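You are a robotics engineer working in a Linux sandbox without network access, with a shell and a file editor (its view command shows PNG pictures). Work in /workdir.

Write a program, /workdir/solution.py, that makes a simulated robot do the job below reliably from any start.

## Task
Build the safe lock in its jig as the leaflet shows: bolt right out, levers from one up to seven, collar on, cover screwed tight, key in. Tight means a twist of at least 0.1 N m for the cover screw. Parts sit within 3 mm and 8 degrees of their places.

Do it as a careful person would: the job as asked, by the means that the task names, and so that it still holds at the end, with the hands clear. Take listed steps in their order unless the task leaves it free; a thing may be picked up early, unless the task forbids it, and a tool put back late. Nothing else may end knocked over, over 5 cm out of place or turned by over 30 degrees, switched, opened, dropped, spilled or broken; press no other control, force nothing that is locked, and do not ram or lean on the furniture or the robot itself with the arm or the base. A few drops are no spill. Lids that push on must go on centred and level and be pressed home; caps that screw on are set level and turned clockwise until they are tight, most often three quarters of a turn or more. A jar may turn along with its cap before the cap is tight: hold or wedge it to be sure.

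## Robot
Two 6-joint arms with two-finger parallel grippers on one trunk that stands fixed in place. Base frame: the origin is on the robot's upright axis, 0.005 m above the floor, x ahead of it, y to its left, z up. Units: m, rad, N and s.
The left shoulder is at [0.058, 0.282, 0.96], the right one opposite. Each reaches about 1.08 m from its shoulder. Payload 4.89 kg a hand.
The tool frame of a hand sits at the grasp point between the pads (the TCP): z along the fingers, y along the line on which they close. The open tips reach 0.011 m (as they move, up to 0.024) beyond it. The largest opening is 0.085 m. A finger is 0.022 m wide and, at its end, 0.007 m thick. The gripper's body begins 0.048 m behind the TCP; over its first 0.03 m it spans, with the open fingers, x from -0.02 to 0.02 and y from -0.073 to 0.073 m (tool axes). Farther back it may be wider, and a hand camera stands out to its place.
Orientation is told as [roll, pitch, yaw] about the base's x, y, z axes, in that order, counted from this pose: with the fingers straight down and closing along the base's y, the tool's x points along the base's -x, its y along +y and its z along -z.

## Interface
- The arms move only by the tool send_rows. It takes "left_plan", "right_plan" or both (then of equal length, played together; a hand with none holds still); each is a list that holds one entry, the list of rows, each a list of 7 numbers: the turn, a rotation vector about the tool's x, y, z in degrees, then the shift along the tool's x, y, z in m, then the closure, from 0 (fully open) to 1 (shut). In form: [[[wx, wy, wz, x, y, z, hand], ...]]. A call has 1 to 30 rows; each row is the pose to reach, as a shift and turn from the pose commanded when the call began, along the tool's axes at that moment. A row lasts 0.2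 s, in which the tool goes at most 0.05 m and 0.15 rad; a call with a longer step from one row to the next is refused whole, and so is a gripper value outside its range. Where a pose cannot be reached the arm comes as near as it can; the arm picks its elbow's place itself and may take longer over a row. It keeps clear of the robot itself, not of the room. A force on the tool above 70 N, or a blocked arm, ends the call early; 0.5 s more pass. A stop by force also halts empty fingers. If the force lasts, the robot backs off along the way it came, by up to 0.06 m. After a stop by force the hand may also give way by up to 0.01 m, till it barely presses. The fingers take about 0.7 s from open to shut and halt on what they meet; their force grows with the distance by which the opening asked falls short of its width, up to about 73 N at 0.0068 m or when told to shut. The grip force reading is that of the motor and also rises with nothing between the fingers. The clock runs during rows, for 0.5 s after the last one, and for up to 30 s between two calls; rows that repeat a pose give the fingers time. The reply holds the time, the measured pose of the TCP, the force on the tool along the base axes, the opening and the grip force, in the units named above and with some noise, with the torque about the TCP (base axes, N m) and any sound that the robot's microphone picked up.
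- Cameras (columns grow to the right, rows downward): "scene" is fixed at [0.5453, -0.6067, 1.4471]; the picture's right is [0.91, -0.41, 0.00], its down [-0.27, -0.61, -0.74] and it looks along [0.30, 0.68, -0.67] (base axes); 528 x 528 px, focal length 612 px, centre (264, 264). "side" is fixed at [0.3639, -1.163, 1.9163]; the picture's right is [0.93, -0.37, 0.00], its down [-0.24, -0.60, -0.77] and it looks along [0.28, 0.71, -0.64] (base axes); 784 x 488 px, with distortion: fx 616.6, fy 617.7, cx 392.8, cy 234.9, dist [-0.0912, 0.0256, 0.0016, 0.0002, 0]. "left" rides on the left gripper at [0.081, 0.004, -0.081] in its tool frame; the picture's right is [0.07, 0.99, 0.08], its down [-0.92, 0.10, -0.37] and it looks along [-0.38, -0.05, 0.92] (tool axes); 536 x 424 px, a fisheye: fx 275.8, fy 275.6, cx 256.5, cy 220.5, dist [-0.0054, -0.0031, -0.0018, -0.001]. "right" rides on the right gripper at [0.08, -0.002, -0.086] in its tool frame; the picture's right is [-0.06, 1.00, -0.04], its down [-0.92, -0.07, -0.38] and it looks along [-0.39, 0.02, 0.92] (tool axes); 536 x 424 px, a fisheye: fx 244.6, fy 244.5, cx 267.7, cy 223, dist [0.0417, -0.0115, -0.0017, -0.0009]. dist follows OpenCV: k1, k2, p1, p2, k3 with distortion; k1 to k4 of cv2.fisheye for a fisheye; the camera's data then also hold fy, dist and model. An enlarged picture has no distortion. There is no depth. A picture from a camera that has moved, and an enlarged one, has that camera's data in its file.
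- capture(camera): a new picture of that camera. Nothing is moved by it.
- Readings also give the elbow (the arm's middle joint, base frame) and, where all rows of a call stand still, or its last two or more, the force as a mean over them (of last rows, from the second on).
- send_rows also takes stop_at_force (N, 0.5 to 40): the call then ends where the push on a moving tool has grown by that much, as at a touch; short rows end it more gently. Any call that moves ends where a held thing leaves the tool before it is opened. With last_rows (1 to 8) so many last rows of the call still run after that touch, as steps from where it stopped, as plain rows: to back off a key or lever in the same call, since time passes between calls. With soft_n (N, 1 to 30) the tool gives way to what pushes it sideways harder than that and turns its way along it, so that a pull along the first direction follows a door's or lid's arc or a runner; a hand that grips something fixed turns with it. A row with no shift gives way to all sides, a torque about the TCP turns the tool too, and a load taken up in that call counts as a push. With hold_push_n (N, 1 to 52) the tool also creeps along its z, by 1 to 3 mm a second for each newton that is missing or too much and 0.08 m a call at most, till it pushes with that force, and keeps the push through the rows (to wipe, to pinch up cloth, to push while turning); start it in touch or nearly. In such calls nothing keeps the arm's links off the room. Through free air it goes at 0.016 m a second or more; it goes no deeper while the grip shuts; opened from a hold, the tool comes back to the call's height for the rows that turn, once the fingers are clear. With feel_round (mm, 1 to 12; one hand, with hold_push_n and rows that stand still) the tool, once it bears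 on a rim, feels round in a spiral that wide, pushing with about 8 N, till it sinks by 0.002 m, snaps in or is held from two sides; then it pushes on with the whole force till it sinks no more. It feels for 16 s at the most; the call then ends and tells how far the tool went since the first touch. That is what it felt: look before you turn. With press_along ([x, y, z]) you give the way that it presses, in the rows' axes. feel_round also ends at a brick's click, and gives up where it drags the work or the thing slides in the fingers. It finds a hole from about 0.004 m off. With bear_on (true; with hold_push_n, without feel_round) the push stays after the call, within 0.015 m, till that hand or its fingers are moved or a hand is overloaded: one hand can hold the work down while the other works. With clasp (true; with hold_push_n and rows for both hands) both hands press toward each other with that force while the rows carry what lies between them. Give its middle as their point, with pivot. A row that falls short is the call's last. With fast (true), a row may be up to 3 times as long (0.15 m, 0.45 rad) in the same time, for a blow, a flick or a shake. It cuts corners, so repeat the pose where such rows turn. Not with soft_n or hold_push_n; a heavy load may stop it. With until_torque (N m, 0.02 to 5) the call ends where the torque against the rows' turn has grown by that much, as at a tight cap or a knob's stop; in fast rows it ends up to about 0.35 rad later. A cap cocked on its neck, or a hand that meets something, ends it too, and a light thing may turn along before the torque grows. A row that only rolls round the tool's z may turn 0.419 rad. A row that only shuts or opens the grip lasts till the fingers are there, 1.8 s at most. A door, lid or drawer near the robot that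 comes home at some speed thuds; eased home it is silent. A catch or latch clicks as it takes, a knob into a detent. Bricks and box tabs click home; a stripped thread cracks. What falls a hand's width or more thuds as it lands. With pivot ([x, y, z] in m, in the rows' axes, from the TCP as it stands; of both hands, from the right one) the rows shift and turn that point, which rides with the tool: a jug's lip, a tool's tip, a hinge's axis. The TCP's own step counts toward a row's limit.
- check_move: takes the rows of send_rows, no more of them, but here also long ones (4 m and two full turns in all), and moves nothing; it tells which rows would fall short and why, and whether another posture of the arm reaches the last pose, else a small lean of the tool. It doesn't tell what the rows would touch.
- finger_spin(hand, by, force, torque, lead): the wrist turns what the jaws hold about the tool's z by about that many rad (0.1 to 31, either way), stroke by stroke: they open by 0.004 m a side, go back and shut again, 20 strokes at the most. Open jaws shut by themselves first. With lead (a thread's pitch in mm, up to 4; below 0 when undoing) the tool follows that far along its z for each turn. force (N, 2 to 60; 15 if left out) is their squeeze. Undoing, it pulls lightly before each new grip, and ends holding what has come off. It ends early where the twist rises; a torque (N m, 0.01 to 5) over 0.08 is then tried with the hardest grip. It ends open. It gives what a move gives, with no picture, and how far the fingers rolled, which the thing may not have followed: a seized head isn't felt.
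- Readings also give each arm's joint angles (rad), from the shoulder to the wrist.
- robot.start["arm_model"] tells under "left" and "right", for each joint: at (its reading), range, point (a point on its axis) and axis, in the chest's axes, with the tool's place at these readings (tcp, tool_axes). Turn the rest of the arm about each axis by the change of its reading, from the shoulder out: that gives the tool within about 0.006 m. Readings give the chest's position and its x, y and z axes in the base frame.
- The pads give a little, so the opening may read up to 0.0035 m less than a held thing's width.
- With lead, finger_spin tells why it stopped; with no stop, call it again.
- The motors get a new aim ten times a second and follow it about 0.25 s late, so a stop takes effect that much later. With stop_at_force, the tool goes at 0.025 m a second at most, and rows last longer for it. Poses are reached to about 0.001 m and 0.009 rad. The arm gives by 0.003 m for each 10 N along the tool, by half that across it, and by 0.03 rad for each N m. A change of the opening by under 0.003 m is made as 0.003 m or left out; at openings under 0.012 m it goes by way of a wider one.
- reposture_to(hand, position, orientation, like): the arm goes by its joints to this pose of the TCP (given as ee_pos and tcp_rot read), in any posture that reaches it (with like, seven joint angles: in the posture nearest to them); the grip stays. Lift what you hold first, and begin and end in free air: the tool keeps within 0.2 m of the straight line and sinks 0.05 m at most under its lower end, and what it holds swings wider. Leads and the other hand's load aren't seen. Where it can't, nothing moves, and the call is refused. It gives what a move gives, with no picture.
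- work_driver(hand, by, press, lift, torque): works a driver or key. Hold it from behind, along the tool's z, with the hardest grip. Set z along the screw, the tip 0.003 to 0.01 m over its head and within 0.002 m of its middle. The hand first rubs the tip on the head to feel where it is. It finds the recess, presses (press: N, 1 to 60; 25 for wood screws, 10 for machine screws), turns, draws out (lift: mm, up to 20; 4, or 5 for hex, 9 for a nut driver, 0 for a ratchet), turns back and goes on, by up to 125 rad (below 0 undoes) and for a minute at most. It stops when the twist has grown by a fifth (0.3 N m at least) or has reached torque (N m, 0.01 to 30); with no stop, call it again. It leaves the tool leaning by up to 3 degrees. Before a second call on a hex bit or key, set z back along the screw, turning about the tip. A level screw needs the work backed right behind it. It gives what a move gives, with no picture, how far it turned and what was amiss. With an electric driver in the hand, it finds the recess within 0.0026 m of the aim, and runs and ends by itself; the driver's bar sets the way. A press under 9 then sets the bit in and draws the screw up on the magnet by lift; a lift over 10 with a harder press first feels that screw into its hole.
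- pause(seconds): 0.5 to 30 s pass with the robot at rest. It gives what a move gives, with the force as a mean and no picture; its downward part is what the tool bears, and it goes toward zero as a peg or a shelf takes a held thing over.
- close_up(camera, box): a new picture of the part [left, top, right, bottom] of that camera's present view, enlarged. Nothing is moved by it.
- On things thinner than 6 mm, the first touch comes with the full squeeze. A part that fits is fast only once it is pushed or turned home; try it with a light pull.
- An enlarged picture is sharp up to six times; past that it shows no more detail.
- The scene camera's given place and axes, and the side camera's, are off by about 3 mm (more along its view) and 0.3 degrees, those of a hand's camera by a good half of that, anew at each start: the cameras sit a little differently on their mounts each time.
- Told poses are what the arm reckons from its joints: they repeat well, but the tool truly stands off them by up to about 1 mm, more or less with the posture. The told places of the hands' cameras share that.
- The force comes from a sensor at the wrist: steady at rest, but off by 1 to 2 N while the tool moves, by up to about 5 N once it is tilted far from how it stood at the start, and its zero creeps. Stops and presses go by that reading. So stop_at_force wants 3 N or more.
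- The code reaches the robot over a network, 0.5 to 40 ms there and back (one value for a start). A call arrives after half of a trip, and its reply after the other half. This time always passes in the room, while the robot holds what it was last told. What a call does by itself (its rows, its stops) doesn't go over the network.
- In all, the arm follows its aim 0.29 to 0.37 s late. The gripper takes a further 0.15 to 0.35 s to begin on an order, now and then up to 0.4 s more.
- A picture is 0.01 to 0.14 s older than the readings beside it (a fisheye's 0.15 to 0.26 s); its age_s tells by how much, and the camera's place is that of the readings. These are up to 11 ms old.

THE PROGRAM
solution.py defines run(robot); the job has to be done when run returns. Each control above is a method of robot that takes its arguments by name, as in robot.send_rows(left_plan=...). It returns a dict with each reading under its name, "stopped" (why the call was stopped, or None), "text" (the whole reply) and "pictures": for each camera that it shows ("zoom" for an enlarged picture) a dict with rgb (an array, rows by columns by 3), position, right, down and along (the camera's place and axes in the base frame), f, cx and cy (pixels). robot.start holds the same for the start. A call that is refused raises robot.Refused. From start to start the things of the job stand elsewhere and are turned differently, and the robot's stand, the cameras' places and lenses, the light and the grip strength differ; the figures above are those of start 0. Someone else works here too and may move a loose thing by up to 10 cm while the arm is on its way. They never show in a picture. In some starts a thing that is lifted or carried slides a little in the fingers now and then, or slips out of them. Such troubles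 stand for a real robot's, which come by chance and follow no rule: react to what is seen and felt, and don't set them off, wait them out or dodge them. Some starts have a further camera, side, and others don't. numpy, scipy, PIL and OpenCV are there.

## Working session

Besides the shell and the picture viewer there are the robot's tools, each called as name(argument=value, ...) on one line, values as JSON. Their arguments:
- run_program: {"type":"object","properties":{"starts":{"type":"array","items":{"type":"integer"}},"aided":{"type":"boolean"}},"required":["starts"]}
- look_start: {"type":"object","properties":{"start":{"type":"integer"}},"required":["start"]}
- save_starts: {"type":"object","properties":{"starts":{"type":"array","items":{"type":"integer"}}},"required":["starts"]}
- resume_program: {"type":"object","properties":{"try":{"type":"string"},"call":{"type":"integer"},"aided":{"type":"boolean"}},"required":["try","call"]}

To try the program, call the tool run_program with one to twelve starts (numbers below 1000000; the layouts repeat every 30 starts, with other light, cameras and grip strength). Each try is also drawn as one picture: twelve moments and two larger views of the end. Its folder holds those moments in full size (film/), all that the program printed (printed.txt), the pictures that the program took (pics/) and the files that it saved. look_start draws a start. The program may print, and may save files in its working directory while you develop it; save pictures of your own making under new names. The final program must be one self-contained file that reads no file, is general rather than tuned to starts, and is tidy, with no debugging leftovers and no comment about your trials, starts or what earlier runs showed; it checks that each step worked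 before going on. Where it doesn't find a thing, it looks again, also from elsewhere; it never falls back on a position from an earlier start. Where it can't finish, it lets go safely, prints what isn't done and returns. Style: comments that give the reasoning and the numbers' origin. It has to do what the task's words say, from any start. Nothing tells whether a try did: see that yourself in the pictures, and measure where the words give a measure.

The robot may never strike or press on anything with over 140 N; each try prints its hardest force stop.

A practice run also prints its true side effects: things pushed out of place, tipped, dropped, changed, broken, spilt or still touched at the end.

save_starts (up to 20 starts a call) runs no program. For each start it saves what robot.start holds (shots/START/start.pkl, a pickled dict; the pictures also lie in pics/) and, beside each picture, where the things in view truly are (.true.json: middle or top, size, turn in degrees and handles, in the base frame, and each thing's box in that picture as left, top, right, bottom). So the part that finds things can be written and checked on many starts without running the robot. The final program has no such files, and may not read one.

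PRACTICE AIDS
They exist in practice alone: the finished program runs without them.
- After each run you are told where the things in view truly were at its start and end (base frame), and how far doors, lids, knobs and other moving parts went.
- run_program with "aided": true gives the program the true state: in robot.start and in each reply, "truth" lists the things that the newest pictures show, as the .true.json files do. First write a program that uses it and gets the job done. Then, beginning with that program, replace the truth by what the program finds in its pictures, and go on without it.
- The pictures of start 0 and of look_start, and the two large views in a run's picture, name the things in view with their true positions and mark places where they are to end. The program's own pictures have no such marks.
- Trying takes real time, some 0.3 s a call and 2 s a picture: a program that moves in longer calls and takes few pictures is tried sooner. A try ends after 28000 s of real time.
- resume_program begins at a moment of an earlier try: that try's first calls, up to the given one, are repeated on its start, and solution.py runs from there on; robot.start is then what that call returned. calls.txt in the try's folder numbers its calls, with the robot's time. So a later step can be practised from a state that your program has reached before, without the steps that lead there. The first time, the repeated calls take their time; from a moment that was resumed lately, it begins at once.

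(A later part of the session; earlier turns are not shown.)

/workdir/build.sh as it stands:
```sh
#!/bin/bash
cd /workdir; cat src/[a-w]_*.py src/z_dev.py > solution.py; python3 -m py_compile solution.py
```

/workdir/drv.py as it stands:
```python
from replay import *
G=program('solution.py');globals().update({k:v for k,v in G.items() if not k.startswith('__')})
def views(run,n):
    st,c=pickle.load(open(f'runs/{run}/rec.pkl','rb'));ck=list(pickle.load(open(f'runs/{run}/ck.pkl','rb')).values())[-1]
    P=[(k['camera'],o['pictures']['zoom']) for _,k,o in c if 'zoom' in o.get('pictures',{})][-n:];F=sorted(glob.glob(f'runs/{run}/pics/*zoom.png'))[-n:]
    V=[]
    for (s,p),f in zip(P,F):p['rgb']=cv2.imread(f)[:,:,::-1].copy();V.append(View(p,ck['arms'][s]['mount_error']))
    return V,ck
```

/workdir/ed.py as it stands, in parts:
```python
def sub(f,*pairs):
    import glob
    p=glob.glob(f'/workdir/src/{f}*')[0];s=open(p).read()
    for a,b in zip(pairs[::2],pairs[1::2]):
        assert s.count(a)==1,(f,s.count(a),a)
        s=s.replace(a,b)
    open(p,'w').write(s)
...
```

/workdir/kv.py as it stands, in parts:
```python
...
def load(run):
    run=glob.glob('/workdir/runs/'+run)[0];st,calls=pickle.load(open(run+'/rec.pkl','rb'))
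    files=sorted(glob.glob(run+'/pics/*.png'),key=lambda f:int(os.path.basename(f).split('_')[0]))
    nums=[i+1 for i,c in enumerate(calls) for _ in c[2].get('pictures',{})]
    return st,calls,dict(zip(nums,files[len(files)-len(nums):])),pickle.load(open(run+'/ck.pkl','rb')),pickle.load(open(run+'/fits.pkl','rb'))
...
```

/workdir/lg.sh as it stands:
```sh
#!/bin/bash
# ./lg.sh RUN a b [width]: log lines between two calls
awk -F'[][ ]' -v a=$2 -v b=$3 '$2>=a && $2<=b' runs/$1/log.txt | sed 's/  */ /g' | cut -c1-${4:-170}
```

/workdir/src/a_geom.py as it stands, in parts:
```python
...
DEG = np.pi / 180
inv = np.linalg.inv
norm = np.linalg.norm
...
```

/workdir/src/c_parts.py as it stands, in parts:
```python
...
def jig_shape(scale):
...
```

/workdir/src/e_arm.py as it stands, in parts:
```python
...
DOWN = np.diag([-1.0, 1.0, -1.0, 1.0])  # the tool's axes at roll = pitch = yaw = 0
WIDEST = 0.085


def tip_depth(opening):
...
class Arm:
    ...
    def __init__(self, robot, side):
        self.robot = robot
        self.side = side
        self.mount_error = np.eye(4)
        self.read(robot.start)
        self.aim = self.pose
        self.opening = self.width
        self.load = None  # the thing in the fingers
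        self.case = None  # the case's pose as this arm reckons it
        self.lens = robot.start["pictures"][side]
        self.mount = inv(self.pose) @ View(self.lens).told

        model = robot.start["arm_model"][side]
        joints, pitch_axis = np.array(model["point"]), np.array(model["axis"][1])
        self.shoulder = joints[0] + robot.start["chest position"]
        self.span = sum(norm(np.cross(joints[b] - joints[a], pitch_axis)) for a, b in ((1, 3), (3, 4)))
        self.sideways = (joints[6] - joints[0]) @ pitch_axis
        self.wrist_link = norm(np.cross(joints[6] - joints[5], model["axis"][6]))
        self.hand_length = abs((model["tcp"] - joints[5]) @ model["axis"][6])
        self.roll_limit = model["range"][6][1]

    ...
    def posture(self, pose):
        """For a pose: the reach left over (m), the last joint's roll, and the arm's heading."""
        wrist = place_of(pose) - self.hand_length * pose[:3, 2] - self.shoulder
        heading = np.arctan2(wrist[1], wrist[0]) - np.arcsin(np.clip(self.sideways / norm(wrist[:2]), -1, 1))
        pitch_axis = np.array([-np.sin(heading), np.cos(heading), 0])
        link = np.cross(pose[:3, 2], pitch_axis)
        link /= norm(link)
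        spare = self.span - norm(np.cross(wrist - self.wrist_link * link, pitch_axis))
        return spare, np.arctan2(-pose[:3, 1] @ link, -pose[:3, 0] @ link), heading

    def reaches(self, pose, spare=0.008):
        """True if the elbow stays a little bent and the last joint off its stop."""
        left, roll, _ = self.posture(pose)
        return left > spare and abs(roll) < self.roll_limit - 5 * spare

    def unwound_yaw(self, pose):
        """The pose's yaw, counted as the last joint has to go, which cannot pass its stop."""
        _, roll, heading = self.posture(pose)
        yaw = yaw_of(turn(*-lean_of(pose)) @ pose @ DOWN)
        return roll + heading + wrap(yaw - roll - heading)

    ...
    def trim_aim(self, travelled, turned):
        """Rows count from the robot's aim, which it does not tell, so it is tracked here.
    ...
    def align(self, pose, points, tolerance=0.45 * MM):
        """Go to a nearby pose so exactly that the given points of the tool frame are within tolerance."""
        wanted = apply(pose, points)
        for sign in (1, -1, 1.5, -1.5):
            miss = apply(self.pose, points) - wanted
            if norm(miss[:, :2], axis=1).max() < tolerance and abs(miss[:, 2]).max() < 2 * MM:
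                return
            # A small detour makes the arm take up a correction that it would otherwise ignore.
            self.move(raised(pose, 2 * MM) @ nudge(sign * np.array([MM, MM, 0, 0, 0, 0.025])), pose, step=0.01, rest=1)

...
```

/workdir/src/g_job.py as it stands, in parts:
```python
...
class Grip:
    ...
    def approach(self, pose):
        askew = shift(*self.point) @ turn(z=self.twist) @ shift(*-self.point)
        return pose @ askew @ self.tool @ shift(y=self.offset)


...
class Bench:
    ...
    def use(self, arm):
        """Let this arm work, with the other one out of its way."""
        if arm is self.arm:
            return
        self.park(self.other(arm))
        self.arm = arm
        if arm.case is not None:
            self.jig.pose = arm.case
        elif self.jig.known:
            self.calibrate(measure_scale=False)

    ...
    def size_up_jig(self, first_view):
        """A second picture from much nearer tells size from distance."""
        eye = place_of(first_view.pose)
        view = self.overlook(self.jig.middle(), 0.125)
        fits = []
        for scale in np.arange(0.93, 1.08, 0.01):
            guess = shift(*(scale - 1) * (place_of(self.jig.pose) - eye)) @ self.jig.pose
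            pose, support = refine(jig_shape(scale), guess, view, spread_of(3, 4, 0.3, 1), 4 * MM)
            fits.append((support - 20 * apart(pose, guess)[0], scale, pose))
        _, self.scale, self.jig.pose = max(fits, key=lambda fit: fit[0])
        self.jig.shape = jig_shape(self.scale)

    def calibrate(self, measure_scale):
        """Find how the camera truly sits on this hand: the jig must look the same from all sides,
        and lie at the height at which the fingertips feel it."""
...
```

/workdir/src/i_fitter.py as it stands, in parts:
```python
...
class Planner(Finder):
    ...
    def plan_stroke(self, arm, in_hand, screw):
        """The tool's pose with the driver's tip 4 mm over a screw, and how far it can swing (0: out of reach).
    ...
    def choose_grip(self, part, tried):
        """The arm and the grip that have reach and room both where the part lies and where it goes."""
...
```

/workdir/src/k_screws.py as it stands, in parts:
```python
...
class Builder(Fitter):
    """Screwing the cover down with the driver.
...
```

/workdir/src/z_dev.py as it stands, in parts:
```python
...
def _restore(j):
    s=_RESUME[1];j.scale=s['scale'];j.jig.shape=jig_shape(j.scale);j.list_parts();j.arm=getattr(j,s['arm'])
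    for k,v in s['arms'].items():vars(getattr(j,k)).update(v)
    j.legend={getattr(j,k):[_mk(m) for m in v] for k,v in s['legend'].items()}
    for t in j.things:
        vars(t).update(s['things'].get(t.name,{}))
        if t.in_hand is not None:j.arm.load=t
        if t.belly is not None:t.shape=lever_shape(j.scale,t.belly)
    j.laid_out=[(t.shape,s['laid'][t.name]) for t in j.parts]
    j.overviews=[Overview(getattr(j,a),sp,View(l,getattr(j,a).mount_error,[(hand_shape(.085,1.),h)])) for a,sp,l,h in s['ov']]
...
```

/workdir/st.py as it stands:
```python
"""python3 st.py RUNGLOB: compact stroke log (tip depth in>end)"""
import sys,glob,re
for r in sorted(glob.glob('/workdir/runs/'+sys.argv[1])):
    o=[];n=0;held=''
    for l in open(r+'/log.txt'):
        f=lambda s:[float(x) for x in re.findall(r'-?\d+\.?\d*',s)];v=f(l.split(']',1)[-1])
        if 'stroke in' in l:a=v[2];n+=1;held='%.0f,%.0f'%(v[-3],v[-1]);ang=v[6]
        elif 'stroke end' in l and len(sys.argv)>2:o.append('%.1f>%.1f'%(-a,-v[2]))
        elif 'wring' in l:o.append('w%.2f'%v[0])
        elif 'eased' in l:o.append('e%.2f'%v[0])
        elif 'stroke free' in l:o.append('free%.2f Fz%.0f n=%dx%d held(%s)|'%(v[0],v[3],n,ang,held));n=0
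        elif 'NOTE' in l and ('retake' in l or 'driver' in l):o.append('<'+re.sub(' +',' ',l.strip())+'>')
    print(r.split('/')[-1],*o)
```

```bash
cd /workdir && python3 st.py '042_*' | cut -c1-700; python3 st.py '035_*' | cut -c1-400
```

```text
042_start120 w0.32 w0.40 e0.08 free0.06 Fz-1 n=11x190 held(-1,4)| w0.35 w0.33 w0.40 e0.05 free0.05 Fz-2 n=11x190 held(-0,4)|
042_start121 <[295 481s] NOTE PRACTICE DROP driver 32 52> <[295 481s] NOTE slipped driver> <[315 515s] NOTE astray driver True 15.5s err [-2.9 -1.4 -2.6] yaw -20/-92 tilt 82/42> w0.10 w0.19 w0.24 w0.24 w0.27 w0.30 w0.43 e0.29 free0.33 Fz-1 n=1x100 held(-3,3)| w0.17 w0.16 w0.24 w0.27 w0.40 e0.21 free0.23 Fz-2 n=1x100 held(-3,3)| w0.19 w0.21 w0.22 w0.28 w0.30 w0.37 w0.43 e0.26 free0.40 Fz-1 n=1x100 held(-3,3)| w0.10 w0.17 w0.23 w0.26 w0.25 w0.32 w0.42 e0.27 free0.32 Fz-1 n=1x100 held(-3,4)| w0.19 w0.21 w0.14 w0.25 w0.33 w0.36 w0.50 e0.39 free0.37 Fz-2 n=3x100 held(-3,4)| w0.13 w0.18 w0.22 w0.28 w0.29 w0.34 w0.49 e0.25 free0.35 Fz-2 n=2x100 held(-3,4)| w0.19 w0.22 w0.25 w0.29 w0.31 w0.38 w0.41 
042_start122 w0.20 w0.28 w0.30 w0.31 w0.45 e-0.13 free-0.14 Fz1 n=22x100 held(-2,3)| <[597 1143s] NOTE retake [-8.59 -0.12 2.83] 1.7453292519943295> <[615 1192s] NOTE astray driver False 3.8s> <[626 1220s] NOTE astray driver True 15.3s err [ 1. -0.9 -2.9] yaw 42/-10 tilt 83/0> w0.22 w0.32 w0.29 w0.35 w0.43 e-0.11 free-0.13 Fz0 n=23x100 held(-0,4)|
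042_start123 w0.45 e0.04 free0.02 Fz-0 n=26x100 held(1,2)| <[977 1753s] NOTE retake [-4.29 -0.06 -7.48] 1.7453292519943295> w0.48 e0.12 free0.08 Fz0 n=51x100 held(-2,2)|
042_start125
042_start126 <[336 542s] NOTE PRACTICE DROP driver 30 34> <[336 542s] NOTE slipped driver> <[356 579s] NOTE astray driver True 17.3s err [-0.6 0.5 -2. ] yaw 149/86 tilt 82/0> <[529 897s] NOTE retake [-4.74 -0.11 6.6 ] 1.7453292519943295> w-0.12 w0.27 w0.43 e-0.07 free-0.09 Fz-2 n=34x100 held(-1,2)| w0.34 w0.43 e0.02 free-0.06 Fz-2 n=31x100 held(-2,-7)| <[966 1692s] NOTE set down driver> <[992 1744s] NOTE astray driver True 16.3s err [ 0.1 -1. -2.6] yaw -11/-88 tilt 83/22>
042_start127 w0.29 w0.27 w0.34 w0.48 e-0.16 free-0.23 Fz-1 n=29x100 held(-0,5)| w0.38 w0.31 w0.43 e-0.28 free-0.28 Fz-0 n=29x100 held(1,3)|
042_start130 w0.38 w0.42 e0.03 free0.04 Fz-3 n=29x100 held(-1,-4)| <[730 1379s] NOTE retake [-4.84 0.15 -9.03] 1.7453292519943295> w0.48 e-0.01 free0.07 Fz-2 n=28x100 held(-2,3)| <[873 1671s] NOTE astray driver False 4.3s> <[884 1700s] NOTE astray driver True 18.6s err [ 1.4 0.7 -4.1] yaw -54/27 tilt 83/0>
042_start131 <[710 1518s] NOTE PRACTICE DROP driver 20 39> <[710 1518s] NOTE slipped driver> <[731 1556s] NOTE astray driver True 15.6s err [-1.7 2.7 0.6] yaw -82/-158 tilt 82/78>
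042_start132
042_start133
042_start137 w0.41 e0.01 free0.01 Fz-1 n=13x190 held(0,3)| w0.36 w0.42 e-0.02 free-0.01 Fz-1 n=13x190 held(-2,-4)| <[551 1116s] NOTE astray driver True 15.3s err [ 1. -0.9 -3.6] yaw 5/-18 tilt 83/0>
035_start103 w0.29 w0.38 w0.49 e0.00 free0.00 Fz-2 n=23x100 held(0,2)| w0.53 e0.15 free0.15 Fz-2 n=22x100 held(2,2)|
035_start104 w0.40 w0.50 e-0.06 free-0.05 Fz0 n=15x190 held(1,5)| w0.31 e-0.14 free-0.17 Fz1 n=15x190 held(0,4)|
035_start105 w0.43 e0.09 free0.06 Fz-3 n=15x190 held(0,4)| w0.39 w0.41 e-0.04 free-0.07 Fz-3 n=15x190 held(4,2)|
035_start106 w0.50 e0.09 free0.06 Fz-1 n=12x190 held(-1,4)| w0.44 e0.15 free0.17 Fz-1 n=12x190 held(-0,5)|
035_start107 w0.39 w0.48 e-0.12 free-0.14 Fz-2 n=13x190 held(-1,3)| w0.26 w0.28 w0.36 w0.34 w0.43 e-0.01 free-0.01 Fz-1 n=13x190 held(0,4)|
035_start108 w0.50 e0.07 free0.03 Fz-1 n=26x100 held(-3,1)| w0.46 e0.07 free0.06 Fz-1 n=26x100 held(-3,-1)|
035_start109 w0.55 e0.01 free-0.01 Fz-1 n=14x190 held(-1,4)| w0.40 w0.43 e-0.07 free-0.06 Fz-1 n=14x190 held(1,3)|
035_start91
035_start93 w0.03 w0.56 e0.08 free0.02 Fz-0 n=25x100 held(-1,2)| w0.38 w0.56 e0.17 free0.15 Fz0 n=24x100 held(-0,3)|
035_start95 w0.39 w0.59 e0.09 free0.13 Fz-4 n=24x100 held(-1,5)| w0.38 w0.44 e0.07 free0.01 Fz-3 n=24x100 held(-0,5)|
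035_start98 w0.44 e0.04 free0.05 Fz-2 n=15x190 held(1,4)| w0.10 w0.53 e0.06 free0.09 Fz-1 n=16x190 held(-0,-4)| <[526 1042s] NOTE set down driver> <[551 1092s] NOTE astray driver True 15.5s err [-0.9 -1.3 4.1] yaw 164/-122 tilt 83/166>
035_start99 <[271 448s] NOTE astray driver False 3.3s> <[305 541s] NOTE astray driver False 79.7s> <[315 567s] NOTE astray driver False 14.4s> <[318 575s] NOTE astray driver False 3.4s> <[352 670s] NOTE astray driver False 73.3s> <[370 721s] NOTE astray driver False 37.2s> <[373 730s] NOTE astray driver False 3.2s> <[407 820s] NOTE astray driver False 69.5s> <[425 869s] NOTE astray driver False 34
```

```bash
cd /workdir && python3 st.py '042_start121' | tr '|' '\n' | sed -n '8,80p' | awk 'NR%3==0' | cut -c1-120; grep "stroke" runs/042_start121/log.txt | sed -n 1,24p | cut -c1-130; python3 st.py 042_start123 v | cut -c1-1200
```

```text
 w0.14 w0.22 w0.20 w0.31 w0.21 w0.36 w0.37 w0.45 e0.30 free0.44 Fz-2 n=1x100 held(-3,4)
 w0.19 w0.27 w0.23 w0.31 w0.36 w0.46 e0.28 free0.32 Fz-1 n=1x100 held(-3,5)
 w0.16 w0.23 w0.27 w0.34 w0.39 w0.43 e0.31 free0.41 Fz-1 n=1x100 held(-2,4)
 w0.08 w0.13 w0.23 w0.24 w0.36 w0.40 e0.24 free0.27 Fz-2 n=1x100 held(-2,4)
 w0.11 w0.25 w0.33 w0.31 w0.39 w0.45 e0.25 free0.36 Fz-2 n=1x100 held(-2,4)
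 w0.15 w0.19 w0.38 w0.37 w0.40 e0.25 free0.28 Fz-2 n=1x100 held(-2,4)
 w0.08 w0.13 w0.24 w0.26 w0.38 w0.40 e0.37 free0.40 Fz-1 n=1x100 held(-2,5)
 w0.11 w0.14 w0.08 w0.23 w0.32 w0.28 w0.37 w0.47 e0.35 free0.24 Fz-2 n=1x100 held(-2,6)
 w0.17 w0.27 w0.29 w0.33 w0.37 w0.47 e0.35 free0.40 Fz-2 n=1x100 held(-2,5)
 w0.09 w0.16 w0.11 w0.25 w0.25 w0.25 w0.32 w0.40 e0.27 free0.38 Fz-2 n=1x100 held(-2,5)
 w0.23 w0.27 w0.36 w0.41 e0.24 free0.25 Fz-2 n=1x100 held(-1,6)
 w0.23 w0.27 w0.25 w0.37 w0.37 w0.46 e0.30 free0.37 Fz-2 n=1x100 held(-2,6)
 w0.23 w0.24 w0.25 w0.28 w0.33 w0.34 w0.48 e0.37 free0.40 Fz-2 n=1x100 held(-2,7)
 w0.23 w0.20 w0.30 w0.35 w0.44 e0.32 free0.22 Fz-1 n=1x100 held(-2,7)
[345 586s] stroke in [-0.13  0.21 16.07] [3.97 1.66 3.68] 100 held [-3.33  0.66  2.86]
[347 592s] stroke wring 0.10 [-0.03 -0.89  2.6 ] w 34.4 yaw -11
[348 593s] stroke wring 0.19 [-1.13 -0.9   3.37] w 34.4 yaw -16
[349 595s] stroke wring 0.24 [-1.95 -2.11  4.77] w 34.4 yaw -21
[350 597s] stroke wring 0.24 [-2.47 -1.25  6.72] w 34.4 yaw -26
[351 598s] stroke wring 0.27 [-2.05 -2.24  5.92] w 34.4 yaw -32
[352 600s] stroke wring 0.30 [-2.79 -2.28  8.34] w 34.4 yaw -37
[353 602s] stroke wring 0.43 [-3.54 -2.07  7.85] w 34.4 yaw -42
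[354 602s] stroke eased 0.29
[354 602s] stroke end [-0.03 -0.61 14.33] [-2.4 -2.7  7.3] T0.29 yaw -39
[356 604s] stroke free 0.33 [-2.13 -1.74 -1.37] [(779, 108.0), (779, 161.0)]
[364 617s] stroke in [ 0.06  0.11 15.31] [4.13 1.86 3.7 ] 100 held [-2.98  0.27  3.2 ]
[366 622s] stroke wring 0.17 [-0.07 -1.34  0.17] w 34.4 yaw -9
[367 624s] stroke wring 0.16 [-0.83 -0.32  2.36] w 34.4 yaw -14
[368 626s] stroke wring 0.24 [-1.43 -2.07  4.85] w 34.4 yaw -19
[369 627s] stroke wring 0.27 [-1.8  -0.84  4.32] w 34.4 yaw -25
[370 629s] stroke wring 0.40 [-1.73 -2.56  5.04] w 34.4 yaw -30
[371 630s] stroke eased 0.21
[371 630s] stroke end [-0.25 -0.76 13.76] [-2.6 -1.7  5.9] T0.21 yaw -27
[373 632s] stroke free 0.23 [-2.44 -0.92 -1.52] [(779, 31.0), (779, 161.0)]
[381 644s] stroke in [-0.2   0.02 14.94] [5.31 2.75 3.84] 100 held [-2.77  0.28  3.43]
[383 650s] stroke wring 0.19 [ 0.69 -2.38  0.01] w 34.4 yaw -11
[384 651s] stroke wring 0.21 [-1.33 -1.55  2.9 ] w 34.4 yaw -16
[385 653s] stroke wring 0.22 [-1.44 -2.47  3.58] w 34.4 yaw -21
042_start123 -16.0>-14.8 -15.3>-14.4 -15.3>-14.2 -14.9>-14.0 -14.9>-13.9 -14.2>-13.4 -13.7>-13.2 -13.6>-13.1 -13.6>-12.7 -13.3>-12.7 -13.5>-12.3 -12.1>-12.1 -12.4>-11.6 -12.7>-11.4 -11.7>-11.1 -11.5>-10.7 -11.3>-10.4 -12.4>-10.9 -11.3>-10.5 -12.1>-10.3 -11.2>-10.0 -10.5>-9.7 -10.8>-10.1 -10.1>-9.6 -10.3>-9.3 w0.45 e0.04 -9.5>-9.1 free0.02 Fz-0 n=26x100 held(1,2)| -15.8>-14.9 -16.2>-15.1 -15.6>-14.9 -15.0>-14.3 -15.2>-14.2 -15.1>-13.9 -15.3>-14.0 -15.6>-14.3 -15.2>-14.1 -15.1>-13.8 -14.6>-13.6 -15.3>-13.6 -14.6>-13.4 -10.1>-7.7 -13.5>-13.9 -13.3>-12.7 -14.4>-14.1 -14.8>-14.9 -14.6>-13.4 -14.7>-14.3 -15.1>-15.0 -14.7>-14.3 -15.1>-14.9 -14.6>-14.4 -14.3>-13.0 -14.7>-14.7 -14.2>-14.4 -14.6>-14.5 -16.0>-14.8 -14.5>-14.4 -15.0>-14.7 -14.2>-12.9 -15.4>-14.1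 -14.1>-12.9 -13.4>-13.5 -13.7>-13.8 -11.5>-10.3 -14.8>-13.6 <[977 1753s] NOTE retake [-4.29 -0.06 -7.48] 1.7453292519943295> -13.0>-12.1 -12.6>-11.7 -11.9>-11.1 -11.5>-10.9 -11.8>-10.7 -11.3>-10.8 -11.1>-10.3 -11.3>-10.2 -10.5>-9.8 -10.2>-9.4 -9.9>-9.0 -10.2>-9.2 w0.48 e0.12 -8.6>-8.7 free0.08 Fz0 n=51x100 held(-2,2)|
```

```bash
cd /workdir && ./lg.sh 042_start123 735 860 120 | grep -v touch | cut -c1-125 | head -120
```

```text
[736 1339s] fit#212 look_at_load sup 0.36 (895.7 -35.9 798.2 y-87.4 t4.2) moved 4.2mm 4.5deg
[736 1339s] fit#213 slid sup 0.33 (895.7 -34.1 796.8 y-87.3 t4.1) moved 3.7mm 4.4deg
[736 1339s] fit#214 slid sup 0.84 (895.7 -31.1 800.9 y-87.2 t0.4) moved 3.1mm 0.2deg
[736 1339s] in hand driver [-2.59 0.04 -1.96] [ 0.12 -0.48 -0.07] w 33.6
[742 1349s] stroke in [ 2.09 0.16 13.51] [ 0.04 -0.93 2.86] 100 held [-4.52 0.45 1.98]
[743 1352s] stroke end [ 2.15 -1.09 13.91] [ 1.4 -1.8 5.8] T0.06 yaw -10
[746 1357s] fit#215 look_at_load sup 0.86 (896.3 -31.5 798.8 y-87.0 t1.0) moved 0.8mm 0.9deg
[746 1357s] fit#216 slid sup 0.81 (896.4 -32.9 797.6 y-87.2 t2.3) moved 2.3mm 2.4deg
[746 1357s] in hand driver [-0.72 -0.41 0.05] [-0.07 -0.88 -0.01] w 33.6
[752 1366s] stroke in [ 1.28 -0.45 13.33] [-1.7 -0.8 2.83] 100 held [-4.3 -0.03 1.26]
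[753 1369s] stroke end [-1.57 0.3 12.73] [-6.9 -1.8 7.8] T0.10 yaw -10
[756 1374s] fit#217 look_at_load sup 0.94 (895.4 -30.2 800.4 y-87.1 t4.5) moved 2.9mm 4.7deg
[756 1374s] fit#218 slid sup 0.82 (895.5 -33.5 797.4 y-87.1 t2.5) moved 2.3mm 2.3deg
[756 1374s] in hand driver [-2.89 0.33 0.09] [-0.2 -4.68 0.16] w 33.6
[762 1383s] stroke in [ 0.78 0.73 14.36] [-1.35 -0.86 2.68] 100 held [-2.06 -0.05 -2.46]
[763 1386s] stroke end [ 0.03 0.36 14.07] [-3.7 0.1 5.7] T0.08 yaw -10
[766 1392s] fit#219 look_at_load sup 0.93 (895.0 -33.3 798.3 y-87.3 t0.1) moved 0.8mm 0.3deg
[766 1392s] fit#220 slid sup 0.90 (894.9 -32.7 797.6 y-87.4 t0.7) moved 1.8mm 0.6deg
[766 1392s] in hand driver [-0.08 0.27 -0.7 ] [ 0.11 -0.3 0.05] w 33.6
[772 1400s] stroke in [ 0.78 0.21 14.83] [-1.07 0.62 2.29] 100 held [-1.81 0.31 -3.39]
[773 1404s] stroke end [ 0.46 0.64 14.86] [-3.1 0.1 5.2] T0.11 yaw -10
[776 1408s] fit#221 look_at_load sup 0.90 (895.6 -32.3 797.4 y-87.1 t0.0) moved 0.5mm 0.2deg
[776 1408s] fit#222 slid sup 0.90 (895.6 -32.1 797.1 y-87.3 t0.3) moved 1.6mm 0.3deg
[776 1408s] in hand driver [-0.19 -0.42 0.16] [ 0. -0.02 -0.15] w 33.6
[782 1417s] stroke in [ 0.76 0.42 14.62] [-0.24 0.58 2.11] 100 held [-1.98 0.01 -3.25]
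[783 1421s] stroke end [ 0.05 -0.52 13.42] [-3.4 0.2 5.1] T0.08 yaw -10
[786 1426s] fit#223 look_at_load sup 0.91 (895.8 -33.3 798.6 y-87.2 t0.2) moved 0.5mm 0.2deg
[786 1426s] fit#224 slid sup 0.90 (895.7 -33.0 798.2 y-87.3 t0.6) moved 1.8mm 0.6deg
[786 1426s] in hand driver [ 0.49 0.04 -0.2 ] [-0.1 0.19 -0.05] w 33.6
[792 1434s] stroke in [ 1. -0.15 14.73] [-0.15 -1.09 2.32] 100 held [-1.71 -0.03 -3.3 ]
[793 1438s] stroke end [-0.14 0.31 14.26] [-2.2 1. 4.5] T0.07 yaw -10
[796 1443s] fit#225 look_at_load sup 0.94 (895.8 -32.7 798.3 y-87.3 t0.1) moved 0.3mm 0.1deg
[796 1443s] fit#226 slid sup 0.89 (895.8 -32.3 797.9 y-87.3 t0.4) moved 1.7mm 0.5deg
[796 1443s] in hand driver [-0.24 -0.02 -0.23] [-0.08 0.04 0.02] w 33.6
[802 1451s] stroke in [ 1.17 0.02 15.05] [-0.03 -1.04 2.6 ] 100 held [-1.99 -0.15 -3.5 ]
[803 1455s] stroke end [-0.1 0.14 15.01] [-2.6 0.2 5.1] T0.10 yaw -10
[806 1460s] fit#227 look_at_load sup 0.93 (895.2 -33.4 797.9 y-86.9 t0.1) moved 0.5mm 0.1deg
[806 1460s] fit#228 slid sup 0.91 (895.2 -33.2 797.6 y-87.0 t0.4) moved 1.2mm 0.4deg
[806 1460s] in hand driver [0.23 0.19 0.42] [-0.11 0.04 -0.05] w 33.6
[812 1468s] stroke in [ 0.98 0.06 14.68] [-1.31 -0.59 3.47] 100 held [-1.8 -0.05 -3.06]
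[813 1472s] stroke end [-0.01 0.32 14.31] [-3.3 0.2 5.8] T0.08 yaw -10
[816 1477s] fit#229 look_at_load sup 0.93 (895.1 -33.4 798.5 y-87.2 t0.3) moved 0.4mm 0.2deg
[816 1477s] fit#230 slid sup 0.93 (895.1 -33.2 798.3 y-87.4 t0.5) moved 1.9mm 0.5deg
[816 1477s] in hand driver [ 0.16 0.29 -0.16] [-0.05 0.2 -0.14] w 33.6
[822 1485s] stroke in [ 0.88 -0.31 15.05] [-0.97 0.63 2.36] 100 held [-1.87 0.29 -3.06]
[823 1489s] stroke end [ 0.51 0.22 14.9 ] [-2.7 1.6 5.3] T0.10 yaw -10
[826 1494s] fit#231 look_at_load sup 0.93 (895.7 -33.0 798.1 y-86.8 t0.1) moved 0.5mm 0.2deg
[826 1494s] fit#232 slid sup 0.92 (895.7 -32.8 797.9 y-86.8 t0.1) moved 1.4mm 0.1deg
[826 1494s] in hand driver [ 0.28 -0.26 0.37] [-0.01 -0.16 0.02] w 33.6
[832 1502s] stroke in [ 1.06 0.11 14.56] [-1.41 -0.69 2.73] 100 held [-1.41 0. -2.82]
[833 1506s] stroke end [-0.03 0.15 14.39] [-3.2 0. 4.7] T0.11 yaw -10
[836 1511s] fit#233 look_at_load sup 0.91 (895.5 -32.7 798.7 y-87.0 t0.2) moved 0.6mm 0.2deg
[836 1511s] fit#234 slid sup 0.89 (895.4 -32.3 798.2 y-87.0 t0.6) moved 1.7mm 0.7deg
[836 1511s] in hand driver [ 0.22 -0.44 -0.32] [ 0.05 0.13 -0.06] w 33.6
[842 1520s] stroke in [ 0.81 0.02 14.31] [-1.16 -0.87 2.92] 100 held [-1.34 -0.34 -3.04]
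[843 1523s] stroke end [-0.47 -0.43 12.98] [-3.2 0.6 3.3] T0.12 yaw -10
[846 1528s] fit#235 look_at_load sup 0.95 (895.7 -32.7 798.7 y-87.1 t0.1) moved 0.5mm 0.1deg
[846 1528s] fit#236 slid sup 0.92 (895.7 -32.4 798.4 y-87.2 t0.3) moved 1.9mm 0.5deg
[846 1528s] in hand driver [-0.11 0.37 -0.3 ] [-0.06 0.05 0.02] w 33.6
[852 1537s] stroke in [ 0.8 -0.26 14.73] [-1.48 -0.58 3.48] 100 held [-1.49 -0.05 -3.31]
[853 1540s] stroke end [-0.11 -0.06 14.69] [-3.1 1. 6.2] T0.10 yaw -10
[856 1545s] fit#237 look_at_load sup 0.94 (895.6 -33.2 798.1 y-86.9 t0.0) moved 0.2mm 0.0deg
[856 1545s] fit#238 slid sup 0.93 (895.6 -33.0 797.9 y-87.0 t0.2) moved 1.8mm 0.2deg
[856 1545s] in hand driver [ 0.23 -0.1 0.02] [0.03 0.02 0.01] w 33.6
```

```bash
cd /workdir && ./lg.sh 042_start123 600 736 120 | grep -E "stroke (in|end)|look_at_case|!!" | cut -c1-105 | head -60; ./lg.sh 042_start123 720 735 120|cut -c1-110;  ./lg.sh 042_start123 977 1100 120 | grep -E "stroke (in|end)|look_at_case|!!" | cut -c1-105 | head -10
```

```text
[602 1108s] fit#183 look_at_case sup 0.93 (862.7 16.4 781.8 y-88.4 t0.1) moved 0.5mm 0.2deg
[605 1112s] stroke in [-0.24 0.21 15.78] [-1.53 -0.36 2.93] 100 held [ 1.05 -0.06 2.05]
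[606 1116s] stroke end [-0.13 0.05 14.95] [-2.2 -0.9 3.6] T0.07 yaw -10
[614 1128s] stroke in [-0.09 0.21 16.24] [-1.54 -0.79 2.64] 100 held [0.74 0.19 2.05]
[615 1131s] stroke end [ 0.02 0.3 15.1 ] [-1.8 -0.3 4.6] T0.07 yaw -10
[624 1145s] stroke in [-0.02 0.36 15.57] [-1.81 -0.79 2.33] 100 held [0.75 0.03 1.79]
[625 1148s] stroke end [ 0.23 -0.25 14.94] [-0.8 -1. 4.9] T0.09 yaw -10
[631 1158s] stroke in [-0.16 0.4 15.01] [-1.1 -0.56 2.87] 100 held [ 0.91 -0.02 2.21]
[632 1162s] stroke end [ 0.35 -0.19 14.32] [-2.9 -2.4 5.7] T0.05 yaw -11
[641 1175s] stroke in [-0.18 0.19 15.2 ] [-2.6 -0.73 2.77] 100 held [0.97 0.05 1.93]
[642 1179s] stroke end [ 0.17 -0.03 14.22] [-2.3 -1.7 5.3] T0.08 yaw -10
[651 1192s] stroke in [ 0.66 0.39 15.12] [-2.18 -0.57 2.74] 100 held [ 1.2 -0.06 2.05]
[652 1196s] stroke end [-0.13 -0.15 13.86] [-2.1 -0.7 4. ] T0.06 yaw -10
[661 1209s] stroke in [ 0.98 -0.07 15.26] [-1.84 -0.92 3.04] 100 held [ 1.19 -0.07 1.94]
[662 1213s] stroke end [-0.25 0.23 14. ] [-2.2 -0.7 4.1] T0.06 yaw -10
[671 1226s] stroke in [ 0.87 0.48 15.56] [-0.29 -0.9 2.64] 100 held [0.95 0.02 1.89]
[672 1230s] stroke end [ 0.32 0.07 14.3 ] [-1.5 -1.4 3.3] T0.10 yaw -10
[681 1243s] stroke in [ 0.89 0.13 15.2 ] [-0.18 -0.74 2.67] 100 held [ 1.28 -0.31 1.97]
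[682 1247s] stroke end [ 0.1 -0.17 14.06] [-2.5 -1.6 3.8] T0.08 yaw -11
[691 1260s] stroke in [ 0.5 -0.18 15.07] [-0.4 -1.14 2.36] 100 held [1.19 0.11 2.12]
[692 1264s] stroke end [ 0.01 0.16 13.83] [-1.9 -0.9 4.1] T0.07 yaw -10
[701 1277s] stroke in [ 0.4 0.33 14.58] [-1.22 -0.92 2.71] 100 held [ 1.49 -0.06 2.28]
[702 1281s] stroke end [ 0.1 0.2 13.56] [-3.3 -1.8 3.9] T0.03 yaw -10
[711 1294s] stroke in [ 0.39 0.15 15.26] [-1.58 -0.34 3.2 ] 100 held [1.16 0.29 2.37]
[712 1298s] stroke end [ 0.08 0.44 13.59] [-2.8 -1. 2.8] T0.08 yaw -10
[722 1313s] stroke in [ 0.28 0.11 14.58] [-0.44 -0.64 2.93] 100 held [ 1.41 -0.07 2.26]
[723 1316s] stroke end [-0.07 -0.14 13.45] [-2.5 -2.8 4.9] T0.07 yaw -10
[732 1331s] stroke in [ 1.57 0.52 10.11] [ 0.18 -0.3 2.77] 100 held [-2.44 0.22 4.36]
[733 1334s] stroke end [ 2.41 -0.44 7.68] [ 1.8 -1.7 1. ] T0.08 yaw -10
[721 1311s] touch z 882.30 F 0.8
[722 1313s] touch z 882.00 F 3.2
[722 1313s] stroke in [ 0.28 0.11 14.58] [-0.44 -0.64 2.93] 100 held [ 1.41 -0.07 2.26]
[723 1316s] stroke end [-0.07 -0.14 13.45] [-2.5 -2.8 4.9] T0.07 yaw -10
[726 1321s] fit#210 look_at_load sup 0.84 (896.2 -31.7 799.4 y-88.0 t3.0) moved 1.2mm 3.2deg
[726 1321s] fit#211 slid sup 0.34 (896.2 -32.5 796.6 y-87.9 t1.4) moved 2.1mm 1.6deg
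[726 1321s] in hand driver [-0.62 -0.9 -0.49] [ 0.65 3.04 -0.59] w 33.6
[732 1331s] touch z 876.10 F 2.7
[732 1331s] stroke in [ 1.57 0.52 10.11] [ 0.18 -0.3 2.77] 100 held [-2.44 0.22 4.36]
[733 1334s] stroke end [ 2.41 -0.44 7.68] [ 1.8 -1.7 1. ] T0.08 yaw -10
[992 1784s] fit#268 look_at_case sup 0.90 (862.6 16.3 782.0 y-88.4 t0.1) moved 0.4mm 0.1deg
[996 1790s] stroke in [-0.06 0.18 12.98] [-0.13 -0.61 3.66] 100 held [-3.12 -0.25 2.15]
[997 1793s] stroke end [ 0.15 0.09 12.08] [-1.4 -0.3 6.4] T0.10 yaw -10
[1003 1804s] stroke in [ 0.17 0.03 12.63] [1.19 0.92 3.13] 100 held [-2.42 -0.45 1.97]
[1004 1807s] stroke end [-0.19 -0.3 11.72] [-0.1 -0.8 5. ] T0.14 yaw -10
[1010 1818s] stroke in [-0.1 0.25 11.93] [ 0.7 -0.34 3.34] 100 held [-2.8 -0.46 2.64]
[1011 1821s] stroke end [-0.03 -0.08 11.06] [ 0.3 -0.1 5.6] T0.10 yaw -10
[1017 1832s] stroke in [-0.03 0.08 11.53] [ 0.37 -1.06 3.26] 100 held [-2.89 -0.35 2.55]
[1018 1835s] stroke end [-0.12 0.1 10.9 ] [0.3 0.3 5.5] T0.08 yaw -10
[1025 1847s] stroke in [ 0.2 0.42 11.78] [1.52 1.03 3.3 ] 100 held [-3.16 -0.4 2.64]
```

```bash
cd /workdir && cat > tw.py <<'E'
import sys,glob,re,pickle,numpy as np
for r in sorted(sum([glob.glob('runs/'+a) for a in sys.argv[1:]],[])):
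    try:C=pickle.load(open(r+'/rec.pkl','rb'))[1]
    except:continue
    rows=[];o=[]
    for l in open(r+'/log.txt'):
        if 'stroke end' in l:
            n=int(l[1:].split()[0])
            s='right' if 'right_plan' in C[n-1][1] else 'left'
            seq=[c for c in C[n:n+3] if c[0]=='send_rows']
            if len(seq)>1:rows.append([seq[1][2][s+'_torque'][2],seq[0][2][s+'_torque'][2],seq[0][2][s+'_joint angles'][5],seq[1][2][s+'_joint angles'][5],seq[0][2][s+'_joint angles'][3]])
        if 'look_at_case' in l and len(rows)>4:o.append(np.median(rows,0).round(2));rows=[]
    print(r[5:],*o)
E
python3 tw.py '042_*' '035_*'
```

```text
035_start103 [-0.11  0.08  1.87  1.    1.16] [-0.14  0.1   1.88  0.94  1.13]
035_start104 [ 0.06 -0.08  2.13  1.05  0.62] [ 0.09 -0.11  2.18  1.01  0.6 ]
035_start105 [0.02 0.1  2.13 1.05 0.54] [0.02 0.09 2.12 1.06 0.36]
035_start106 [ 0.04 -0.04  2.11  1.07  0.45] [ 0.06 -0.06  2.11  1.07  0.41]
035_start107 [-0.19 -0.11  2.1   1.08  0.5 ] [-0.2  -0.09  2.09  1.09  0.39]
035_start108 [0.09 0.03 1.84 1.05 0.96] [0.04 0.06 1.8  1.14 0.89]
035_start109 [-0.02 -0.02  2.11  1.07  0.74] [-0.02 -0.04  2.1   1.08  0.69]
035_start91
035_start93 [-0.06  0.11  1.85  1.03  1.03] [-0.02  0.14  1.86  1.02  0.99]
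035_start95 [-0.02 -0.05  1.85  1.02  1.12] [ 0.04 -0.08  1.86  1.01  1.07]
035_start98 [ 0.1  -0.08  2.07  1.11  0.55]
035_start99 [-0.04 -0.06  2.1   1.07  0.63] [ 0.   -0.04  1.98  1.19  0.55]
042_start120 [-0.08  0.    2.11  1.07  0.44] [-0.07  0.    2.12  1.06  0.43]
042_start121 [0.42 0.29 2.34 0.7  1.1 ] [0.45 0.32 2.27 0.65 1.21]
042_start122 [-0.09 -0.08  1.97  1.08  0.53]
042_start123 [0.   0.03 1.87 1.02 1.03] [0.04 0.06 1.87 0.97 1.02] [0.04 0.07 1.85 1.04 0.99]
042_start125
042_start126 [-0.18  0.01  1.87  1.03  1.09] [-0.14 -0.01  1.85  1.03  1.09] [-0.11 -0.03  1.83  1.06  1.03]
042_start127 [ 0.06 -0.19  1.85  1.03  1.08] [ 0.06 -0.23  1.87  0.97  1.13]
042_start130 [ 0.06 -0.01  1.81  1.1   1.03] [0.05 0.01 1.78 1.14 1.02] [0.06 0.01 1.83 1.04 1.12]
042_start131
042_start132
042_start133
042_start137 [ 0.01 -0.02  2.09  1.09  0.54] [ 0.03 -0.02  2.1   1.08  0.4 ]
```

```bash
cd /workdir && cp -r src old/src_043 && cat ed.py && python3 - <<'E'
from ed import *
sub('e_','''        """For a pose: the reach left over (m), the last joint's roll, and the arm's heading."""''','''        """For a pose: the reach left over (m), the last joint's roll, the arm's heading and the forearm's height."""''',
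'''        spare = self.span - norm(np.cross(wrist - self.wrist_link * link, pitch_axis))
        return spare, np.arctan2(-pose[:3, 1] @ link, -pose[:3, 0] @ link), heading
''','''        forearm = wrist - self.wrist_link * link
        roll = np.arctan2(-pose[:3, 1] @ link, -pose[:3, 0] @ link)
        return self.span - norm(np.cross(forearm, pitch_axis)), roll, heading, (self.shoulder + forearm)[2]
''',
'''        """True if the elbow stays a little bent and the last joint off its stop."""
        left, roll, _ = self.posture(pose)
        return left > spare and abs(roll) < self.roll_limit - 5 * spare
''','''        """True if the elbow stays a little bent, the last joint off its stop and the wrist off the bench."""
        left, roll, _, height = self.posture(pose)
        return left > spare and abs(roll) < self.roll_limit - 5 * spare and height > self.floor + WRIST_ROOM
''',
'''        _, roll, heading = self.posture(pose)''','''        _, roll, heading, _ = self.posture(pose)''',
'''WIDEST = 0.085
''','''WIDEST = 0.085
WRIST_ROOM = 0.097  # the wrist's housings reach 0.08 m under the forearm's end
''',
'''        self.case = None  # the case's pose as this arm reckons it
''','''        self.case = None  # the case's pose as this arm reckons it
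        self.floor = 0.0  # the height of the bench, once it is known
''',
'''            # A small detour makes''','''            self.trim_aim(np.inf, 0)
            # A small detour makes''')
sub('g_','''        jig.pose = arm.case
''' if False else '''            jig.shape = jig_shape(self.scale)
        jig.pose = arm.case
''','''            jig.shape = jig_shape(self.scale)
        jig.pose = arm.case
        self.left.floor = self.right.floor = self.top
''')
sub('z_','''    j.laid_out=''','''    j.left.floor=j.right.floor=j.top
    j.laid_out=''')
E
./build.sh
cat > gd.py <<'E'
"""driver grip choice for logged layouts"""
from drv import *
seen=set()
for r in sorted(glob.glob('runs/0[234]*'),reverse=True):
    n=int(r.split('start')[1])
    try:CK=pickle.load(open(r+'/ck.pkl','rb'));ck=CK['key'] if 'key' in CK else CK['driver']
    except:continue
    if n in seen or 'ov' not in ck or 'home' not in ck['things'].get('driver',{}):continue
    seen.add(n)
    st=pickle.load(open(r+'/rec.pkl','rb'))[0]
    class R:start=st;n=0;clock=0
    G['_ROB'][0]=R;G['_RESUME']=[st,ck]
    j=Builder(R);G['_restore'](j);d=j.driver;d.pose=d.home;d.in_hand=None;d.known=True;d.astray=False;j.arm.load=None
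    o=[]
    for fl in(0,j.top):
        j.left.floor=j.right.floor=fl
        try:
            a,g=j.choose_grip(d,[]);t=g.approach(d.pose)
            o.append('%s p%.0f c%s h%.3f roll%.2f sw%.0f'%(a.side[0],g.pitch/DEG,G['_LOG'][-1].split('cost ')[1].split()[0],a.posture(t)[3]-j.top,a.posture(t)[1],j.plan_stroke(a,inv(g.tool),j.screws[0])[1]/DEG))
        except Trouble as e:o.append(str(e))
    print(n%30,n,*o,sep=' | ')
E
python3 gd.py | sort -n
```

```text
def sub(f,*pairs):
    import glob
    p=glob.glob(f'/workdir/src/{f}*')[0];s=open(p).read()
    for a,b in zip(pairs[::2],pairs[1::2]):
        assert s.count(a)==1,(f,s.count(a),a)
        s=s.replace(a,b)
    open(p,'w').write(s)
def between(f,a,b,new):
    import glob
    p=glob.glob(f'/workdir/src/{f}*')[0];s=open(p).read();i=s.index(a);j=s.index(b,i+1) if b else len(s)
    open(p,'w').write(s[:i]+new+s[j:])
0 | 120 | r p60 c-1.2 h0.123 roll2.33 sw190 | r p60 c-1.2 h0.123 roll2.33 sw190
1 | 121 | r p60 c-1.2 h0.105 roll-2.63 sw190 | r p60 c-1.2 h0.105 roll-2.63 sw190
1 | 91 | r p60 c-1.2 h0.105 roll-2.62 sw190 | r p60 c-1.2 h0.105 roll-2.62 sw190
2 | 122 | r p60 c-1.2 h0.098 roll2.96 sw100 | r p60 c-1.2 h0.098 roll2.96 sw100
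3 | 123 | r p60 c-1.2 h0.141 roll1.98 sw100 | r p60 c-1.2 h0.141 roll1.98 sw100
3 | 93 | r p60 c-1.2 h0.143 roll1.97 sw100 | r p60 c-1.2 h0.143 roll1.97 sw100
4 | 64 | r p60 c-0.3 h0.093 roll3.01 sw190 | r p52 c1.5 h0.130 roll2.99 sw190
5 | 95 | r p60 c-1.2 h0.154 roll1.86 sw100 | r p60 c-1.2 h0.154 roll1.86 sw100
6 | 126 | r p60 c-1.2 h0.199 roll-1.29 sw100 | r p60 c-1.2 h0.199 roll-1.29 sw100
6 | 66 | r p60 c-1.2 h0.197 roll-1.29 sw100 | r p60 c-1.2 h0.197 roll-1.29 sw100
7 | 127 | r p60 c-1.2 h0.101 roll2.81 sw100 | r p60 c-1.2 h0.101 roll2.81 sw100
7 | 67 | r p60 c-1.2 h0.101 roll2.81 sw100 | r p60 c-1.2 h0.101 roll2.81 sw100
8 | 98 | r p60 c-1.2 h0.101 roll2.75 sw190 | r p60 c-1.2 h0.101 roll2.75 sw190
9 | 99 | r p60 c-1.2 h0.120 roll-2.32 sw190 | r p60 c-1.2 h0.120 roll-2.32 sw190
10 | 130 | r p60 c-1.2 h0.107 roll-2.58 sw100 | r p60 c-1.2 h0.107 roll-2.58 sw100
12 | 72 | r p60 c-1.2 h0.175 roll-1.59 sw190 | r p60 c-1.2 h0.175 roll-1.59 sw190
13 | 103 | r p60 c0.1 h0.093 roll2.99 sw100 | r p52 c0.8 h0.129 roll-3.01 sw100
14 | 104 | r p60 c-1.2 h0.133 roll-2.11 sw190 | r p60 c-1.2 h0.133 roll-2.11 sw190
15 | 105 | r p60 c-0.3 h0.093 roll2.98 sw190 | r p52 c0.4 h0.128 roll3.00 sw190
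16 | 106 | r p60 c-1.2 h0.114 roll-2.47 sw190 | r p60 c-1.2 h0.114 roll-2.47 sw190
17 | 107 | r p60 c-1.2 h0.096 roll2.97 sw190 | r p52 c-0.5 h0.133 roll2.95 sw190
17 | 137 | r p60 c-1.2 h0.097 roll2.97 sw190 | r p60 c-0.9 h0.097 roll3.01 sw190
18 | 108 | r p60 c-1.2 h0.100 roll-2.80 sw100 | r p60 c-1.2 h0.100 roll-2.80 sw100
19 | 109 | r p60 c-1.2 h0.100 roll2.80 sw190 | r p60 c-1.2 h0.100 roll2.80 sw190
```

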